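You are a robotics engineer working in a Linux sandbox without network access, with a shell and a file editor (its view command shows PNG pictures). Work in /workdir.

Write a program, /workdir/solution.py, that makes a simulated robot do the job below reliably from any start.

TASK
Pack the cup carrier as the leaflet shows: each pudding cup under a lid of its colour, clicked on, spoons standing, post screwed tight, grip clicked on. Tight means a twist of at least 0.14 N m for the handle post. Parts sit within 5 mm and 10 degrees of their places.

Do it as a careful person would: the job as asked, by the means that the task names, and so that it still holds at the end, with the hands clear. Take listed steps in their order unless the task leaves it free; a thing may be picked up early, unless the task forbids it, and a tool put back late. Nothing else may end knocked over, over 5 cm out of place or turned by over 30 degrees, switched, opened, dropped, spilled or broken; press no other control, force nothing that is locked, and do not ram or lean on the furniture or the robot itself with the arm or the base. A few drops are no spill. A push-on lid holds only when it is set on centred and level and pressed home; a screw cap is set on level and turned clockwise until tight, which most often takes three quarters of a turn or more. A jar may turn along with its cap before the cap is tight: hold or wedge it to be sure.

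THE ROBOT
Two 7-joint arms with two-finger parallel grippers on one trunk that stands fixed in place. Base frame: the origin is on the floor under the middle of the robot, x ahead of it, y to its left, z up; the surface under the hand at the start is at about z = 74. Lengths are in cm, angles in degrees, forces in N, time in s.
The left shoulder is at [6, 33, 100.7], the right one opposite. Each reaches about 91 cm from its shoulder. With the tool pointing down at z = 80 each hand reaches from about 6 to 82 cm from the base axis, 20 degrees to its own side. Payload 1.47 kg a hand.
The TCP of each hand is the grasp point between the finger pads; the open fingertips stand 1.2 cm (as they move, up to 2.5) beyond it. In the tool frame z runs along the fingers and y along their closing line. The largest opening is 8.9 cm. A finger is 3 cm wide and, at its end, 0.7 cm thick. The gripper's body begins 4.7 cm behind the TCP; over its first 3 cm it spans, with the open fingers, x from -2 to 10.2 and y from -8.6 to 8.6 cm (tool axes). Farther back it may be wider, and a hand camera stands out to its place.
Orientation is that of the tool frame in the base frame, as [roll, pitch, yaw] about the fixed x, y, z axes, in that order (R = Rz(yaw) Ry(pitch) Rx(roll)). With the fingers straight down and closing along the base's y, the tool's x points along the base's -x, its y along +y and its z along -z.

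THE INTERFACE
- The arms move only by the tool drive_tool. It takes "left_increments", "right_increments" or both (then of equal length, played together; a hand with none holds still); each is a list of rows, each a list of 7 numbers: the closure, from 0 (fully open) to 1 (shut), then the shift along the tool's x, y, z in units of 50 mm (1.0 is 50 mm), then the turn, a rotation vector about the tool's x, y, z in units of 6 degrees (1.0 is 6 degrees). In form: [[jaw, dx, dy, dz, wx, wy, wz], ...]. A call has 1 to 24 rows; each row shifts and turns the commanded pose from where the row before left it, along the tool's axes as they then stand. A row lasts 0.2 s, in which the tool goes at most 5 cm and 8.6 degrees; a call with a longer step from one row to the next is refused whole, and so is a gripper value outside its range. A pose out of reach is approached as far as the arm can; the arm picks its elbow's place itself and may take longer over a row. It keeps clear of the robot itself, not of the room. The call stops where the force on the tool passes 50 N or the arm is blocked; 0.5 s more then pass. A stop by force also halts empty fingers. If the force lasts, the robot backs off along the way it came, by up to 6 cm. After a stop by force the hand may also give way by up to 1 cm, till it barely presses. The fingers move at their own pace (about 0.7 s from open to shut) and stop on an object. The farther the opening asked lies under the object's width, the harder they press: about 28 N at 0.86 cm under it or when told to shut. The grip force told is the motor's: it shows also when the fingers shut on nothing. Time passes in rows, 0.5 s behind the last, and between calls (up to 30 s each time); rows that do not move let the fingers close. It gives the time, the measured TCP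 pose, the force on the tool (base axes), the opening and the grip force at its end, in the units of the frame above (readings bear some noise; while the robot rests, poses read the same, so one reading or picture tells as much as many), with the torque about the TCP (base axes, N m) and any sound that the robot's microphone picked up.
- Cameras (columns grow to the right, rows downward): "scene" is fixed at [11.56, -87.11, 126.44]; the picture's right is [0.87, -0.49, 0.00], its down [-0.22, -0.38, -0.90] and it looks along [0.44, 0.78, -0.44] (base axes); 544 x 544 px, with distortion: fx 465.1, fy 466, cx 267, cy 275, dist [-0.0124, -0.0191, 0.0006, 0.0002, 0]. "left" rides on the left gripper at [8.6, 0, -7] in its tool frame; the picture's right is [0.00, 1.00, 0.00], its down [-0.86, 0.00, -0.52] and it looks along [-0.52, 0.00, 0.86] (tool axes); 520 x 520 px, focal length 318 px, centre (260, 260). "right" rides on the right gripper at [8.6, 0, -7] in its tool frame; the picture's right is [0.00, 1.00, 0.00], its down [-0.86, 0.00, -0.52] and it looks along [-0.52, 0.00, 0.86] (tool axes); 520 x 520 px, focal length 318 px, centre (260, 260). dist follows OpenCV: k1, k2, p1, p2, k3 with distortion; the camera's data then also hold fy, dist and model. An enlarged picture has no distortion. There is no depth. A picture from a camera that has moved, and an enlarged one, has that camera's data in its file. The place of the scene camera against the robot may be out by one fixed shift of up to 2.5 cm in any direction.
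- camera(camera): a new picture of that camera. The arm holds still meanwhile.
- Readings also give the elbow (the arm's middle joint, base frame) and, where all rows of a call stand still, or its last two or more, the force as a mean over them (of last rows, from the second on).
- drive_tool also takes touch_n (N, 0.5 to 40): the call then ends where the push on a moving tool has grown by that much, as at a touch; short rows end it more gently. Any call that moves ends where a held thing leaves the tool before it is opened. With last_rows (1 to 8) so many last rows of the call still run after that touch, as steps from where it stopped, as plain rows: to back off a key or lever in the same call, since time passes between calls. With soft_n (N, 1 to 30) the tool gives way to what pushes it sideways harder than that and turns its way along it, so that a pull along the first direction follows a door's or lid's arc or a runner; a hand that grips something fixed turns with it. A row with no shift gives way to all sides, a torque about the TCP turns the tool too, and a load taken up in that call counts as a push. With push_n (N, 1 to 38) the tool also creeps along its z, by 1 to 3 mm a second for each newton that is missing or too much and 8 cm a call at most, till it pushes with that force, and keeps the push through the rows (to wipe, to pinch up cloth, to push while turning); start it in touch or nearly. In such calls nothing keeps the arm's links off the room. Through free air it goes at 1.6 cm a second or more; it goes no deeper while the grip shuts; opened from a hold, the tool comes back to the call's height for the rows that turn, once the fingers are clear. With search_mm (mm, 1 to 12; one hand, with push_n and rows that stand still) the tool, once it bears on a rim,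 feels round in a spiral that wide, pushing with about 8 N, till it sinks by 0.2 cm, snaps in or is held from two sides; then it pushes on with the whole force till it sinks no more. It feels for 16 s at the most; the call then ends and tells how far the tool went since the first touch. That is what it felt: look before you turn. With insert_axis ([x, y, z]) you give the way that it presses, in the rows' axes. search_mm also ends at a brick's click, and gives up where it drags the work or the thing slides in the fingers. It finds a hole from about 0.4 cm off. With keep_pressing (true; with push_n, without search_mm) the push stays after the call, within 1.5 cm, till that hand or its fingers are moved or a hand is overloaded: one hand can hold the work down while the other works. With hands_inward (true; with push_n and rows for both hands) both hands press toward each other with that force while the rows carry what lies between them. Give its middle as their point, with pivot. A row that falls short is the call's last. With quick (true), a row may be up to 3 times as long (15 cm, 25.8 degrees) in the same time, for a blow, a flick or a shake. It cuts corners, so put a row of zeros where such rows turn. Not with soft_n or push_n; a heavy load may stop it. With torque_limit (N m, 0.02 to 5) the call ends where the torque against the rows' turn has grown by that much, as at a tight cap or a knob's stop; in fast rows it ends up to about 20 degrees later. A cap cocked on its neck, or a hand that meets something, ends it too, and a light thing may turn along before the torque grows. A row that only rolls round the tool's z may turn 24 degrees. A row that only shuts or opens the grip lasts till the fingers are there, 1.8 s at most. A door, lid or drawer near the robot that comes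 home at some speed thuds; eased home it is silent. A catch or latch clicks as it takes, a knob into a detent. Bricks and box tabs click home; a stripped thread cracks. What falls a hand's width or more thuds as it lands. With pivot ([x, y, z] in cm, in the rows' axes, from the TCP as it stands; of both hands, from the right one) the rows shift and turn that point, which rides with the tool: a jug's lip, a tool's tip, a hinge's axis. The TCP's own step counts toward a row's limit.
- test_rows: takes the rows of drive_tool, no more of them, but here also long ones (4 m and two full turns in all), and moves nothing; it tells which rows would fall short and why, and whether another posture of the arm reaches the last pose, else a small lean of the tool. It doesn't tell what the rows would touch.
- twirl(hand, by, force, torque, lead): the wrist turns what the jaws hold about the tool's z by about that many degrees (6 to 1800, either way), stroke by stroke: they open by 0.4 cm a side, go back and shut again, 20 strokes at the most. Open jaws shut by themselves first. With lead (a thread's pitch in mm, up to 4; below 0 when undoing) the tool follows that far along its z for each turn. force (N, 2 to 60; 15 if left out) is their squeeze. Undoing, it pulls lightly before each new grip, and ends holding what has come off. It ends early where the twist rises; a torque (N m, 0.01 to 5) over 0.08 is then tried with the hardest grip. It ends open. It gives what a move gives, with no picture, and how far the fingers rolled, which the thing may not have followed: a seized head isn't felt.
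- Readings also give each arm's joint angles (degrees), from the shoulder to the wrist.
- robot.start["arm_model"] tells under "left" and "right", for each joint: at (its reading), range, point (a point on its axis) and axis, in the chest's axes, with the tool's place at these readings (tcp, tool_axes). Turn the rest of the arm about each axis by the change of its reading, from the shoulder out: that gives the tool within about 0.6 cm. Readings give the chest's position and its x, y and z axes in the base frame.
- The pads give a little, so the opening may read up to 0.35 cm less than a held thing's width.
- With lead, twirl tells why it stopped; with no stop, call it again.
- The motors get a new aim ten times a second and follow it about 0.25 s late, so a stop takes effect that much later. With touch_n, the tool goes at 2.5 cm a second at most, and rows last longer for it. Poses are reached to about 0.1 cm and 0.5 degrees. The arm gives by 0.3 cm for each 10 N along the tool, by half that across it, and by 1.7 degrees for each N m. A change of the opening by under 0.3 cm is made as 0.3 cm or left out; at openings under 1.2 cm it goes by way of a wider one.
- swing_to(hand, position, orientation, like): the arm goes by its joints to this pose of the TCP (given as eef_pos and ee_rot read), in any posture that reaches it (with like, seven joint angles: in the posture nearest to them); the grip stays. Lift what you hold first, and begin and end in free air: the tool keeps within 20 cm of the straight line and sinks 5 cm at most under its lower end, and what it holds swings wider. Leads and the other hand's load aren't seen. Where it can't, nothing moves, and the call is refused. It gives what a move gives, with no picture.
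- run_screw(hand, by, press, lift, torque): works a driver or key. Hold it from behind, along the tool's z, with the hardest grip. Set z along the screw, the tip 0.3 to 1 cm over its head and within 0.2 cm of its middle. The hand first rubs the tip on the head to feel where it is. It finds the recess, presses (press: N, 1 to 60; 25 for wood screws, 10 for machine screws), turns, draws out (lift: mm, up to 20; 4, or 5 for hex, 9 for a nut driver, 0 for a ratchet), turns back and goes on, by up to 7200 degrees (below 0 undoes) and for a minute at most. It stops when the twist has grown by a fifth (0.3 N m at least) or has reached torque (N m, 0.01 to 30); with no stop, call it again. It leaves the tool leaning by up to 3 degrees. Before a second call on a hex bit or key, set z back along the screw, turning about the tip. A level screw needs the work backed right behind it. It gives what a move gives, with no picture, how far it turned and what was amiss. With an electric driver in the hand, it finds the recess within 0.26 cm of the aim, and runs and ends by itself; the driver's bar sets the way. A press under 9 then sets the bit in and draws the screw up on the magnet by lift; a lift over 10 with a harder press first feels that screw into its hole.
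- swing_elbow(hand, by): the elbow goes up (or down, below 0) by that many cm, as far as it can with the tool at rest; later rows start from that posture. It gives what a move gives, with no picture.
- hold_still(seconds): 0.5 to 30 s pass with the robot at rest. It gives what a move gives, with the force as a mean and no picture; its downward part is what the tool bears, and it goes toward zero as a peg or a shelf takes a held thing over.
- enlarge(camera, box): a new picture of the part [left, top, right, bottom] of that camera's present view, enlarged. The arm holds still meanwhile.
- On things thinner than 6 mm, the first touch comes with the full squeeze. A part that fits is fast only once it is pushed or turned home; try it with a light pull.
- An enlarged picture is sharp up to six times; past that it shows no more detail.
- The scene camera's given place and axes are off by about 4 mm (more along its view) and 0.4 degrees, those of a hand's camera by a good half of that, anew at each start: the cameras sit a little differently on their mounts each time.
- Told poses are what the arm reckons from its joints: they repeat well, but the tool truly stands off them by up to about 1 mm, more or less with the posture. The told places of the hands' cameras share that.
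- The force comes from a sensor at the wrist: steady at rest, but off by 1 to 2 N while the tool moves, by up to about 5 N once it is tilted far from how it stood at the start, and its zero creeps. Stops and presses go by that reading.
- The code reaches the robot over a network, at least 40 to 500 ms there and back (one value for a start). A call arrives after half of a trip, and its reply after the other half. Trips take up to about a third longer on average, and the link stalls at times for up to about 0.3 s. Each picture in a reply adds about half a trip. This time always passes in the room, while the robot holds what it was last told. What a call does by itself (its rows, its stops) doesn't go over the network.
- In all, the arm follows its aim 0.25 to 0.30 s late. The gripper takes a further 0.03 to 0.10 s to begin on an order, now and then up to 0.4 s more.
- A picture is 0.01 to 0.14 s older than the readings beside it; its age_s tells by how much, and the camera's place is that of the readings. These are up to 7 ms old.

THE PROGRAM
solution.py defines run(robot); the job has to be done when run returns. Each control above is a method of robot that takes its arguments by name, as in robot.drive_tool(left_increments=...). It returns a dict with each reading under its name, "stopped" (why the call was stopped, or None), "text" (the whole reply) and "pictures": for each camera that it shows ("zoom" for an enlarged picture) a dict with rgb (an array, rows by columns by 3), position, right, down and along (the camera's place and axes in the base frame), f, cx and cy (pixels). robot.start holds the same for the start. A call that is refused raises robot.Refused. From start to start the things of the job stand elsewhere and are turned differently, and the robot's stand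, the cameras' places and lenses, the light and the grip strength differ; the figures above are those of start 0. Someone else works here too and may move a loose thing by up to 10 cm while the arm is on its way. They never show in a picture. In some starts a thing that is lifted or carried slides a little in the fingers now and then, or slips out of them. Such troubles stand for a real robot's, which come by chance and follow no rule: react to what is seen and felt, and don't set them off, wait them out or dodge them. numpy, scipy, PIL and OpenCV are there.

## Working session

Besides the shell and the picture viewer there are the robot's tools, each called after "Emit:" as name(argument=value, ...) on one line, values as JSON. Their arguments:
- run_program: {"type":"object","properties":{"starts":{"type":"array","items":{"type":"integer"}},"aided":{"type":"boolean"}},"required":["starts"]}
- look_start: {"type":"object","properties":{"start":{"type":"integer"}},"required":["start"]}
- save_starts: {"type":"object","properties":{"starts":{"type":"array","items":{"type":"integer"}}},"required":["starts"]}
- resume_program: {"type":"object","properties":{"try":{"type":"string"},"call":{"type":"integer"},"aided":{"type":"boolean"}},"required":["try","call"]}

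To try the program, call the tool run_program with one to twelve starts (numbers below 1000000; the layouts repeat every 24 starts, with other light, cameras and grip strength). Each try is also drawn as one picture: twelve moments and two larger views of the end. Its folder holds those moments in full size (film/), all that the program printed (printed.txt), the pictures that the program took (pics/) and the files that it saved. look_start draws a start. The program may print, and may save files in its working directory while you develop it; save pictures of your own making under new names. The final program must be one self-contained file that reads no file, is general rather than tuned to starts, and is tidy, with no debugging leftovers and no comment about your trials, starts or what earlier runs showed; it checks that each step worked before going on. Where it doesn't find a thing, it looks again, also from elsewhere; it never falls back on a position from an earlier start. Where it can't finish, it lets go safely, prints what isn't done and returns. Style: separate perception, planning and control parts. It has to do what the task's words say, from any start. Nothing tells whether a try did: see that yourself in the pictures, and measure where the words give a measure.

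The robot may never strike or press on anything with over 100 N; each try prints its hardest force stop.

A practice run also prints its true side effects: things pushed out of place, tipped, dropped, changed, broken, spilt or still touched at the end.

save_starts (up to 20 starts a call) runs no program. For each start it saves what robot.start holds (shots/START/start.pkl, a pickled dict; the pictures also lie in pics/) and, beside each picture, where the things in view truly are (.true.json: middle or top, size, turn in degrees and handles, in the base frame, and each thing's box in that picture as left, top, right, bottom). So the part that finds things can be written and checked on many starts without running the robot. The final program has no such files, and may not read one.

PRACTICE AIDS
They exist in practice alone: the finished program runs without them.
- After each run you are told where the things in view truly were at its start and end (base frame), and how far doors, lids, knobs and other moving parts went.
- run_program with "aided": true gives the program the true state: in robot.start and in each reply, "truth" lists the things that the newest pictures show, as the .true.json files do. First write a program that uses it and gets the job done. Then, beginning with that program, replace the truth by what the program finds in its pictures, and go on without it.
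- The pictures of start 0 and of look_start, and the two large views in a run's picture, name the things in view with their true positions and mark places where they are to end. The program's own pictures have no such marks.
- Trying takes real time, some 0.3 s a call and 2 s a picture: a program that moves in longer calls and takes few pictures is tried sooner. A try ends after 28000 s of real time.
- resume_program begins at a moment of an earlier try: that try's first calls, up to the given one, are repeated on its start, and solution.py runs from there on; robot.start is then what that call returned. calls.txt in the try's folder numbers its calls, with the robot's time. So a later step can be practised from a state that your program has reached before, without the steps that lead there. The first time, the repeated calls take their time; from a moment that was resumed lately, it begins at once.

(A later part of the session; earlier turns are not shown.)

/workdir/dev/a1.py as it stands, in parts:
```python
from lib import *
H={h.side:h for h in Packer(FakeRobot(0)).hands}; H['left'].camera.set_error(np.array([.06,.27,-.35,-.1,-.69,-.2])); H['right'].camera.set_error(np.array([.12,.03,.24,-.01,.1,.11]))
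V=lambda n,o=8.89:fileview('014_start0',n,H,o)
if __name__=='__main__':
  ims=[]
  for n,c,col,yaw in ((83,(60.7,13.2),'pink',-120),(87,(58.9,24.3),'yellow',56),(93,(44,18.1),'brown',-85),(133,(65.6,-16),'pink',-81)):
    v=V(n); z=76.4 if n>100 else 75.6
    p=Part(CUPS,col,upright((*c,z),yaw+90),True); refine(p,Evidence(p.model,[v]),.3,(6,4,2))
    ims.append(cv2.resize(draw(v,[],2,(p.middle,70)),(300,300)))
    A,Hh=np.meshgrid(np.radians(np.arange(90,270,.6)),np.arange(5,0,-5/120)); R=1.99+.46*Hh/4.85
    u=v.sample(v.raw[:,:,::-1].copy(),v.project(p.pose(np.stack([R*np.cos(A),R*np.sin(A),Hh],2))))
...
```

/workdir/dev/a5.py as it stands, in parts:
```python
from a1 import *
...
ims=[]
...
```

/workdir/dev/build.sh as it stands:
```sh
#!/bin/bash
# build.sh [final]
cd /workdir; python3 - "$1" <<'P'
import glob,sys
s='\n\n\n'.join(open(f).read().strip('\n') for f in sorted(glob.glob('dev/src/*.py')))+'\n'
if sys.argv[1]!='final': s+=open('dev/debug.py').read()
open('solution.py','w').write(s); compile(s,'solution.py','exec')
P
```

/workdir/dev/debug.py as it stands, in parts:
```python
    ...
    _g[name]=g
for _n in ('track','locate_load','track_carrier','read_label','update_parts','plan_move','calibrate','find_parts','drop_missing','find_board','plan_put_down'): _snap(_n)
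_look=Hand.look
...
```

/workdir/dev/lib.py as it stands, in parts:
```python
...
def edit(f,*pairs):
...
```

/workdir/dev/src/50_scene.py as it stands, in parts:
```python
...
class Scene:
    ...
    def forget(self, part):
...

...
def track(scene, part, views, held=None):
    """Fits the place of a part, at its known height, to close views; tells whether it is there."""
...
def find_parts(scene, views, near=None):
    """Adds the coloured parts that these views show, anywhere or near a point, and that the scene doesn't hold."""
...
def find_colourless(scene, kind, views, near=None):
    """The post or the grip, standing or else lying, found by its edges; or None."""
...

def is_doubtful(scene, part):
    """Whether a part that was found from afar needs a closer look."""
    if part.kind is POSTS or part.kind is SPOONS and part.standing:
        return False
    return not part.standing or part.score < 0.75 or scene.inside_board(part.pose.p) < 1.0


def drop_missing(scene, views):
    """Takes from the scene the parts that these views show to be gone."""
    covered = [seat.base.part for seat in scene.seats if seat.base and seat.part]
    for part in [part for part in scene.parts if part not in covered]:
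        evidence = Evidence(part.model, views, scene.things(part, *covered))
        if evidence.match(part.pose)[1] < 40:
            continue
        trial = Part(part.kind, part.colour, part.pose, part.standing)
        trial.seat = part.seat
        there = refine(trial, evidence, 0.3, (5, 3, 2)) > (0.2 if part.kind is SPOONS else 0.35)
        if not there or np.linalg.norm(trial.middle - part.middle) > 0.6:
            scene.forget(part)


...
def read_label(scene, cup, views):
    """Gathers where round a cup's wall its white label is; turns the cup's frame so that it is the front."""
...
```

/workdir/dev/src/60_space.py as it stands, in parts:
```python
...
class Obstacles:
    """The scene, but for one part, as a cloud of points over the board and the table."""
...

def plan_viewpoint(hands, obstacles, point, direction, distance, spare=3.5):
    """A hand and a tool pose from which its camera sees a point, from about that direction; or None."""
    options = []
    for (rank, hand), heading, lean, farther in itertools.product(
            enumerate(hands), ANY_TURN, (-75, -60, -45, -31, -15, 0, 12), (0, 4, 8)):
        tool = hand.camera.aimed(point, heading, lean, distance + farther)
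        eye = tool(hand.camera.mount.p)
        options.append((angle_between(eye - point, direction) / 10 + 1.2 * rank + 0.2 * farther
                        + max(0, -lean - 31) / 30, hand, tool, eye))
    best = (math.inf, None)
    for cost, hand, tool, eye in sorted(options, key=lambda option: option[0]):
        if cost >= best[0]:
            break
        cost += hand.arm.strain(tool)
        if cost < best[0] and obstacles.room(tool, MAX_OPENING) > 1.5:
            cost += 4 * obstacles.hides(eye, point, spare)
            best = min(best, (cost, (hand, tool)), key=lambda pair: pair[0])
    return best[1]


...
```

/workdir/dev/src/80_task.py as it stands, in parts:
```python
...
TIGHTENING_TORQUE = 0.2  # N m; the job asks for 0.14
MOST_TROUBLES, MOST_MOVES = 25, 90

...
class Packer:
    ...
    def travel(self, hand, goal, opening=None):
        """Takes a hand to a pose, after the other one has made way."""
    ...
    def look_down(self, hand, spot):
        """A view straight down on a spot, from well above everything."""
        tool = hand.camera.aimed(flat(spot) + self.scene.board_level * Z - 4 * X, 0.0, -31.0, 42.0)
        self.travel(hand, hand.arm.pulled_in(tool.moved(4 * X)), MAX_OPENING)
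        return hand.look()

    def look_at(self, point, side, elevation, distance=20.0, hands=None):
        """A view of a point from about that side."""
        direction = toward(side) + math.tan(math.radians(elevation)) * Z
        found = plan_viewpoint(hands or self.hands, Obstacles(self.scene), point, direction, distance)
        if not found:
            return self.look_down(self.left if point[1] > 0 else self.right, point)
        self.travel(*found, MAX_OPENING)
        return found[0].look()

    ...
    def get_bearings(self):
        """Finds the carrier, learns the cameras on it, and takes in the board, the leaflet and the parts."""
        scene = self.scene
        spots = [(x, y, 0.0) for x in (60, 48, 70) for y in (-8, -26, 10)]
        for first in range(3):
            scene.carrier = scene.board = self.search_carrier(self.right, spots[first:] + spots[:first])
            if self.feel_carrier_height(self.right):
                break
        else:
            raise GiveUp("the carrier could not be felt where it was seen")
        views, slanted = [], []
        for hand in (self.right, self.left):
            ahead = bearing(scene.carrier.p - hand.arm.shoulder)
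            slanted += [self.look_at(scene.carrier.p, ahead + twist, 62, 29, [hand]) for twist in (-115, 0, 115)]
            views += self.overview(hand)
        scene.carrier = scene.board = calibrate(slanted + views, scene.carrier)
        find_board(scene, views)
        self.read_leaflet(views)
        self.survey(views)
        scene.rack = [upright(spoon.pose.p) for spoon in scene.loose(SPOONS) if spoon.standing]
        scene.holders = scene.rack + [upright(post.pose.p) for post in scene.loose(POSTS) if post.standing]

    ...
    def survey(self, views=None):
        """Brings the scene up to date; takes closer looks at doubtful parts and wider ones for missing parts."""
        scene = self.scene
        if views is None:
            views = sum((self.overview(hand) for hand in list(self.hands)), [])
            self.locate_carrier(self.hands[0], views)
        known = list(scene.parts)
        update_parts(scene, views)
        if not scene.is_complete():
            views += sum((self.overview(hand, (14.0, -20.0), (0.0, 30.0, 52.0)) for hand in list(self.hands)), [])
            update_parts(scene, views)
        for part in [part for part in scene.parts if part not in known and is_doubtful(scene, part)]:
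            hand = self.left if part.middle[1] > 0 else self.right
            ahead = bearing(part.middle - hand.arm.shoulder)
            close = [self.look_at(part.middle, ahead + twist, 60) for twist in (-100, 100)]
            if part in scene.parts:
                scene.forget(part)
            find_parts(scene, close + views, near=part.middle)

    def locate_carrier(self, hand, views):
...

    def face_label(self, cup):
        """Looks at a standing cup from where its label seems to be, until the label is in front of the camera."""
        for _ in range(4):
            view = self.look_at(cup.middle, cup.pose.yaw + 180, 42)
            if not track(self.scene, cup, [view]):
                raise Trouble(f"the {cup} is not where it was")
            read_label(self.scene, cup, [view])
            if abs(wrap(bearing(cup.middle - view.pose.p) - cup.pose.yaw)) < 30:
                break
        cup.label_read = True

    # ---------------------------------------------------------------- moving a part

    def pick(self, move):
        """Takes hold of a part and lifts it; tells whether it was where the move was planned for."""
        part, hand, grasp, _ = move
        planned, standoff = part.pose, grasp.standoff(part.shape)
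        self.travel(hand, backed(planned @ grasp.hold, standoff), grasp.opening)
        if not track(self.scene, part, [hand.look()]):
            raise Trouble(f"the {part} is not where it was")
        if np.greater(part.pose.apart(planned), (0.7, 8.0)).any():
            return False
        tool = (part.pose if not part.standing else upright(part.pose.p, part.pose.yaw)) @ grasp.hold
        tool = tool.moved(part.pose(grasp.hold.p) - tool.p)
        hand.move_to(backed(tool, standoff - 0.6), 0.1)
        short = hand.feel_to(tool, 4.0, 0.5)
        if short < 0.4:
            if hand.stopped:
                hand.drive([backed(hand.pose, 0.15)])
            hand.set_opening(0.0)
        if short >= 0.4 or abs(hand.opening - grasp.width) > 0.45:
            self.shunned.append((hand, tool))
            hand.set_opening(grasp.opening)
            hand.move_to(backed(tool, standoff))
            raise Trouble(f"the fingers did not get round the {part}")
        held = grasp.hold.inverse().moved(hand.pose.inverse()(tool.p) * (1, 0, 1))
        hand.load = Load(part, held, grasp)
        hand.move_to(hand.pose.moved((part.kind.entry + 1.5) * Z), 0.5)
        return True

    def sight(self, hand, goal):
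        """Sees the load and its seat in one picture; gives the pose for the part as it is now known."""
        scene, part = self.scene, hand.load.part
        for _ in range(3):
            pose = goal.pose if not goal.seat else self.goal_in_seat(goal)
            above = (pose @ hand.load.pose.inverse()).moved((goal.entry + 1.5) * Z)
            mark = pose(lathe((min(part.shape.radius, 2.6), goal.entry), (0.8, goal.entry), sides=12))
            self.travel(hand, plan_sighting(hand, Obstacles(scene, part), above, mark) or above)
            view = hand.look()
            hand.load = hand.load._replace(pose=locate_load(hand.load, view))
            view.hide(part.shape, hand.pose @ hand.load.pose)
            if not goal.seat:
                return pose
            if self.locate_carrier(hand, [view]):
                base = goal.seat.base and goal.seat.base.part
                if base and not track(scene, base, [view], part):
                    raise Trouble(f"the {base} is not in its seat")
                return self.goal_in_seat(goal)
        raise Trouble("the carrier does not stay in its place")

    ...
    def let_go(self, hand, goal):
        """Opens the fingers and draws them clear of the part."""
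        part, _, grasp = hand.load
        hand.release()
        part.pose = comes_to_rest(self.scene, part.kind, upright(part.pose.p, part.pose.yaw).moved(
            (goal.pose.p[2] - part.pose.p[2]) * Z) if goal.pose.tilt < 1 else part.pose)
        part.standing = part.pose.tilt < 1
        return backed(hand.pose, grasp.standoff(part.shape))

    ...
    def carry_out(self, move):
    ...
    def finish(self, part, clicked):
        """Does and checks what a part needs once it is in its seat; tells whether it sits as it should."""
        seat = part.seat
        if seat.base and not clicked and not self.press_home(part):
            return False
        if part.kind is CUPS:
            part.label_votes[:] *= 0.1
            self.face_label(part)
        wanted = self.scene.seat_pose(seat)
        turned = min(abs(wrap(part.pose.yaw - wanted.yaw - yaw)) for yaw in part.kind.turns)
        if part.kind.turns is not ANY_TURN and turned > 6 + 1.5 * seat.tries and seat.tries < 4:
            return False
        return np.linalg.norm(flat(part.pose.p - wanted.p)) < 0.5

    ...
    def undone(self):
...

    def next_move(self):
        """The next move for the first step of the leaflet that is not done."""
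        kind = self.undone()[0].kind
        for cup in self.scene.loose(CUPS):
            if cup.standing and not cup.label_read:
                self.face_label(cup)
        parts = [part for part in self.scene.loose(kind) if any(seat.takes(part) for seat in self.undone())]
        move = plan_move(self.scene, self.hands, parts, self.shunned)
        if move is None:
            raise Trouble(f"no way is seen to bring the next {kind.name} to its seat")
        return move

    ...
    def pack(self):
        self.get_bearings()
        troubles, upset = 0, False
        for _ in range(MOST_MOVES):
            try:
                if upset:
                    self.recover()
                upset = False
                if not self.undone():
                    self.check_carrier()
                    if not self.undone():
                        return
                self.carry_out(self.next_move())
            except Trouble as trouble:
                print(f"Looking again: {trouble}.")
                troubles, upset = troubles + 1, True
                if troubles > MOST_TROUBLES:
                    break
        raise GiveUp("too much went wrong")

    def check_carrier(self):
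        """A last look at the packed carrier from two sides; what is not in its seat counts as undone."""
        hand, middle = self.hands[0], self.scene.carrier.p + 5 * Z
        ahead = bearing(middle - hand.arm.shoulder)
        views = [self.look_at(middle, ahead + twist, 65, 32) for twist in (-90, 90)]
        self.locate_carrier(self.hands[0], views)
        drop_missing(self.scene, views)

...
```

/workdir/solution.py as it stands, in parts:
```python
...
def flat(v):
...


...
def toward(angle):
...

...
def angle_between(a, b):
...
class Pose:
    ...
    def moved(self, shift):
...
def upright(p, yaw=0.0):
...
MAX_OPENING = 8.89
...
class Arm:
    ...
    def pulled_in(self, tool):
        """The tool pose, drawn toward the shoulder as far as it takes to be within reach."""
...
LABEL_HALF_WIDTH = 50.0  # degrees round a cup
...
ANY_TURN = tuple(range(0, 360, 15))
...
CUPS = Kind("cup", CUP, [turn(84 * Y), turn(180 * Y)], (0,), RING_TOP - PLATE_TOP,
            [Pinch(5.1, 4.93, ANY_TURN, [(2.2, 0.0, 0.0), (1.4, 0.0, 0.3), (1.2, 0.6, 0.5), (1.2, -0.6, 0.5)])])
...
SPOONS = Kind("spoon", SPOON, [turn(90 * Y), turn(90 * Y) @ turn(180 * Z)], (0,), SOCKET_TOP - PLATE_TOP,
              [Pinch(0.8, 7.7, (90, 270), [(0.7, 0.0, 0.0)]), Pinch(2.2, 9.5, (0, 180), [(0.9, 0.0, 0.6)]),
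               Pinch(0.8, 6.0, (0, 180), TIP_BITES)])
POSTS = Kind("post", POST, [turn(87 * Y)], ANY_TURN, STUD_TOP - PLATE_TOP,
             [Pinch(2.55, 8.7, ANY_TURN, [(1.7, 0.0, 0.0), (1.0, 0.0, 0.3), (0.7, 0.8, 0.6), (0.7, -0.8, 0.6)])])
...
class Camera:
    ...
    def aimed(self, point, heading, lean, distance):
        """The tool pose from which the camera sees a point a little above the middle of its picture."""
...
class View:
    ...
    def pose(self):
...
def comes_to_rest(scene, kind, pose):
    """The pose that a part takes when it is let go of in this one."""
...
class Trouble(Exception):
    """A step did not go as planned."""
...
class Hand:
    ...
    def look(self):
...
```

View /workdir/dev/m.png

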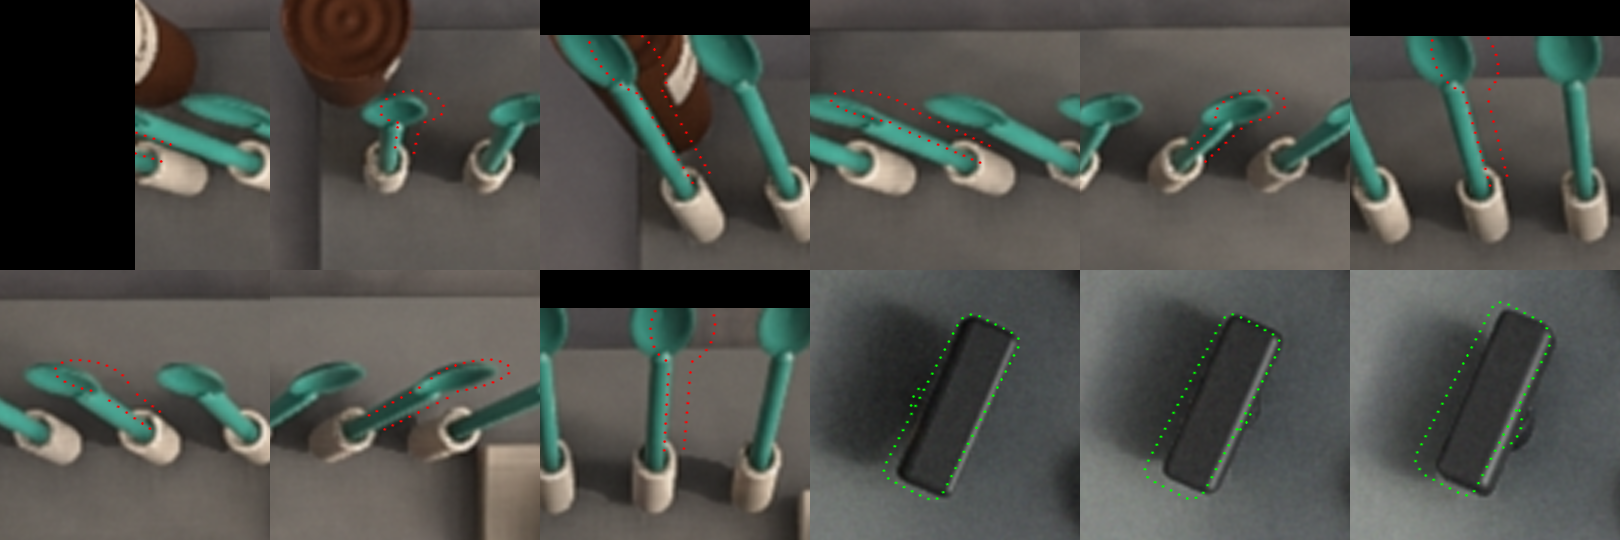

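```bash
cd /workdir/dev; sed -i "s/H\['left'\].camera.set_error(np.array(\[.06/H['right'].camera.set_error(np.array([.06/; s/H\['right'\].camera.set_error(np.array(\[.12/H['left'].camera.set_error(np.array([.12/" a1.py; python3 a5.py
```

```text
7.238222599029541
pink cup [60.75 13.26 78.09] 0.99 True -32
pink cup [45.04 -4.29 78.09] 0.99 True 178
pink lid [ 44.48 -35.71  76.37] 0.95 True 0
pink lid [ 67.07 -48.44  76.2 ] 1.0 False 0
yellow lid [ 46.74 -14.8   76.37] 0.95 True 0
yellow lid [ 58.57 -26.47  76.37] 0.96 True 0
yellow cup [58.95 24.35 78.09] 0.99 True 150
yellow cup [49.93  9.44 78.09] 0.98 True 2
brown cup [44.02 18.16 78.09] 0.98 True 6
brown lid [ 56.68 -48.57  76.06] 0.98 False -63
brown cup [74.92 30.66 78.09] 0.9 True 102
brown lid [ 76.44 -42.3   76.37] 1.0 True 0
spoon [70.01 16.11 81.13] 0.96 True 0
spoon [70.01 20.41 81.13] 0.95 True 0
spoon [70.02 24.71 81.13] 0.96 True 0
spoon [70.02 29.   81.13] 0.92 True 0
spoon [70.02 11.82 81.13] 0.99 True 0
spoon [70.02  7.52 81.13] 0.99 True 0
post [ 70.08 -27.93  81.39] 0.83 True 0
grip [ 60.72 -39.54  77.09] 0.82 True 67
(np.float64(0.9130434782608695), 115) 0.9962476547842402 0.9224137931034483 [70.02 29.   75.58]
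(np.float64(0.9523809523809523), 189) 0.99125 0.9523809523809523 [70.01 20.41 75.58]
(np.float64(0.9882352941176471), 255) 0.9952651515151515 0.9881422924901185 [70.02 11.82 75.58]
```

```bash
cd /workdir/dev; cat > e2.py <<'E'
from lib import *
edit('src/60_space.py',
("def plan_viewpoint","    best = (math.inf, None)"),'''def plan_viewpoint(hands, obstacles, point, directions, distance, spare=3.5):
    """A hand and a tool pose from which its camera sees a point, from about one of these directions; or None."""
    options = []
    for (rank, hand), heading, lean, dip, farther in itertools.product(
            enumerate(hands), ANY_TURN, (-75, -60, -45, -31, -15, 0, 12, 24), (-0.35, -0.1, 0.15), (0, 4, 8)):
        tool = hand.camera.aimed(point, heading, lean, distance + farther, dip)
        eye = tool(hand.camera.mount.p)
        options.append((min(angle_between(eye - point, direction) for direction in directions) / 6 + 1.2 * rank
                        + 0.15 * farther + abs(dip + 0.1) + max(0, -lean - 31, lean) / 30, hand, tool, eye))
''')
edit('src/50_scene.py',
'''def is_doubtful(scene, part):
    """Whether a part that was found from afar needs a closer look."""
    if part.kind is POSTS or part.kind is SPOONS and part.standing:
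        return False
''','''def is_doubtful(scene, part):
    """Whether a part that was found from afar needs a closer look."""
    if part.kind in (POSTS, SPOONS) and part.standing:
        return False
''',
'''def drop_missing''','''def find_again(scene, part, views):
    """Puts in the place of a doubtful part whatever these views show there."""
    scene.forget(part)
    if part.colour:
        find_parts(scene, views, part.middle)
    else:
        scene.parts += filter(None, [find_colourless(scene, part.kind, views, part.middle)])


def drop_missing''')
edit('src/80_task.py',
'''        tool = hand.camera.aimed(flat(spot) + self.scene.board_level * Z - 4 * X, 0.0, -31.0, 42.0)
        self.travel(hand, hand.arm.pulled_in(tool.moved(4 * X)), MAX_OPENING)
''','''        tool = hand.camera.aimed(flat(spot) + self.scene.board_level * Z, 0.0, -31.0, 42.0, -0.1)
        self.travel(hand, hand.arm.pulled_in(tool), MAX_OPENING)
''',
("    def look_at","        if not found:"),'''    def look_at(self, point, sides, elevation, distance=20.0, hands=None):
        """A view of a point from about one of these sides."""
        directions = [toward(side) + math.tan(math.radians(elevation)) * Z for side in sides]
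        found = plan_viewpoint(hands or self.hands, Obstacles(self.scene), point, directions, distance)
''',
"ahead + twist, 62, 29","[ahead + twist], 62, 29",
'''            close = [self.look_at(part.middle, ahead + twist, 60) for twist in (-100, 100)]
            if part in scene.parts:
                scene.forget(part)
            find_parts(scene, close + views, near=part.middle)
''','''            close = [self.look_at(part.middle, [ahead + twist], 60) for twist in (-100, 100)]
            find_again(scene, part, close + views)
''',
("    def face_label","    # ---------------------------------------------------------------- moving a part"),'''    def face_label(self, cup):
        """Looks at a standing cup from where an edge of its label seems to be, until one is seen squarely."""
        for sides in ((1, -1), (1, -1), (1,), (-1,)):
            if not cup.label_read:
                view = self.look_at(cup.middle, [cup.pose.yaw + 180 + side * (LABEL_HALF_WIDTH - 10) for side in sides], 42)
                if not track(self.scene, cup, [view]):
                    raise Trouble(f"the {cup} is not where it was")
                read_label(self.scene, cup, [view])
        cup.label_read = True

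''',
'''        if not track(self.scene, part, [hand.look()]):
            raise Trouble(f"the {part} did not stay where it was put")
''','''        view = hand.look()
        if not track(self.scene, part, [view]):
            raise Trouble(f"the {part} did not stay where it was put")
        if part.kind is CUPS and part.standing:
            part.label_votes, part.label_read = 0.1 * part.label_votes, False
            read_label(self.scene, part, [view])
''',
'''            part.label_votes[:] *= 0.1
''','',
("        part.pose = comes_to_rest(self.scene, part.kind, upright(","        part.standing = "),
'''        if goal.pose.tilt < 1:
            foot = goal.pose.p if part.kind is SPOONS else flat(part.pose.p) + goal.pose.p[2] * Z
            part.pose = upright(foot, part.pose.yaw)
        part.pose = comes_to_rest(self.scene, part.kind, part.pose)
''',
'''            if cup.standing and not cup.label_read:
''','''            if cup.standing:
''',
"ahead + twist, 65, 32","[ahead + twist], 65, 32",
"MOST_TROUBLES, MOST_MOVES = 25, 90","MOST_TROUBLES = 10  # in a row, without a seat being filled\nMOST_MOVES = 100",
'''        troubles, upset = 0, False
''','''        troubles, upset, fewest = 0, False, len(self.undone())
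''',
'''                self.carry_out(self.next_move())
''','''                self.carry_out(self.next_move())
                if len(self.undone()) < fewest:
                    troubles, fewest = 0, len(self.undone())
''')
edit('debug.py',"'find_board','plan_put_down')","'find_board','plan_put_down','find_again')")
E
python3 e2.py; sed -i "s/'black'/None/" tp.py; ./build.sh; python3 -m pyflakes ../solution.py 2>&1 | head; cat tp.py | head -50
```

```text
python3.13: No module named pyflakes
"""offline planner test on the true layouts"""
from lib import *
import json
def layout(k):
    T={}
    for f in glob.glob(f'/workdir/shots/{k}/pics/*.true.json'):
        for t in json.load(open(f))['things']: T[(t['name'],tuple(np.round(t['centre'],0)))]=t
    T=list(T.values()); sp=np.array([t['centre'] for t in T if 'spoon' in t['name']])
    C=np.array([sp[0,0]-9,sp[:,1].min()-15.5,75.6]); sc=Scene(upright(C)); sc.board_low[:2]=-17.4,-39.9; sc.board_high[:2]=15.35,39.9
    sc.leaflet=Pose(C+(20,-3,-1.1),turn(29.5*Y)); sc.seats=seats_for('brown yellow pink yellow pink brown'.split())
    for t in T:
        col,*_,n=t['name'].split(); K=dict(cup=CUPS,lid=LIDS,spoon=SPOONS)[n]; c=np.array(t['centre']); R=turn((t['yaw']+90)*Z)
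        if t['tilt']>3:
            l=c-C; out=max([(l[0]-15.35,X),(-17.4-l[0],-X),(l[1]-39.9,Y),(-39.9-l[1],-Y)],key=lambda p:p[0])[1]
            R=turn(cross(Z,out)*t['tilt'])@R
        p=Part(K,col,Pose(c-R@K.shape.middle,R),t['tilt']<=3)
        if p.standing: p.pose.p[2]=75.6
        else: p.pose.p[2]+=74-K.shape.lowest(p.pose)
        sc.parts.append(p)
    sc.parts.append(Part(POSTS,None,upright(C+(9,-20,0)),True))
    g=Part(GRIPS,None,Pose(C+(19,-33,-.35),turn(15*Z)@turn(90*Y)),False) if k in(4,10,13) else Part(GRIPS,'black',upright(C+(0,-31.5,0),30),True)
    if not any(contact(g,p) for p in sc.parts): sc.parts.append(g)
    sc.rack=[upright(s.pose.p) for s in sc.loose(SPOONS)]; sc.holders=sc.rack+[upright(C+(9,-20,0))]
    return sc
for k in map(int,sys.argv[1:]):
    sc=layout(k); P=Packer(FakeRobot(k)); out=[]; T0=time.time(); n=0
    for K in STEPS:
        for it in range(14):
            parts=[p for p in sc.loose(K) if any(s.takes(p) and (not s.base or s.base.part) for s in sc.seats)]
            if K is LIDS:
                for s in sc.seats:
                    if s.kind is CUPS and not s.part: p=Part(CUPS,s.colour,sc.seat_pose(s),True); sc.parts.append(p); sc.fill(s,p)
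                parts=sc.loose(K)
            if not parts: break
            t=time.time(); m=plan_move(sc,P.hands,parts,[]); t=time.time()-t; n+=1
            if not m: out.append('FAIL %s %s %.0fs'%(K.name,[(p.middle.round(),round(p.pose.tilt)) for p in parts],t)); [sc.forget(p) for p in parts]; break
            a,b=m.part.pose@m.grasp.hold,m.goal.pose@m.grasp.hold; la,lb=(heading_and_lean(x)[1][1] for x in (a,b))
            ob=Obstacles(sc,m.part); ld=Load(m.part,m.grasp.hold.inverse(),m.grasp)
            r=plan_route(m.hand.arm,ob,a.moved((K.entry+1.5)*Z),None,b.moved((m.goal.entry+1.5)*Z),m.grasp.width,ld)
            r2=plan_route(m.hand.arm,Obstacles(sc),tool_pose((38,45*m.hand.arm.sign,104),0),None,backed(a,m.grasp.standoff(K.shape)),m.grasp.opening,None)
            if not m.goal.seat or max(abs(la),abs(lb))>20 or t>5 or not r or not r2: out.append('%s%s%s %d/%d%s%s%s'%(m.hand.side[0].upper(),K.name,'' if m.goal.seat else '>stop',la,lb,' %.0fs'%t if t>5 else '','' if r else ' NOROUTE','' if r2 else ' NOAPPROACH'))
            if m.hand is not P.hands[0]: P.hands.reverse()
            m.part.pose=comes_to_rest(sc,K,m.goal.pose); m.part.standing=m.part.pose.tilt<1
            if m.goal.seat: sc.fill(m.goal.seat,m.part)
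    print(k,'%d moves %.0fs'%(n,time.time()-T0),', '.join(out),flush=True)
```

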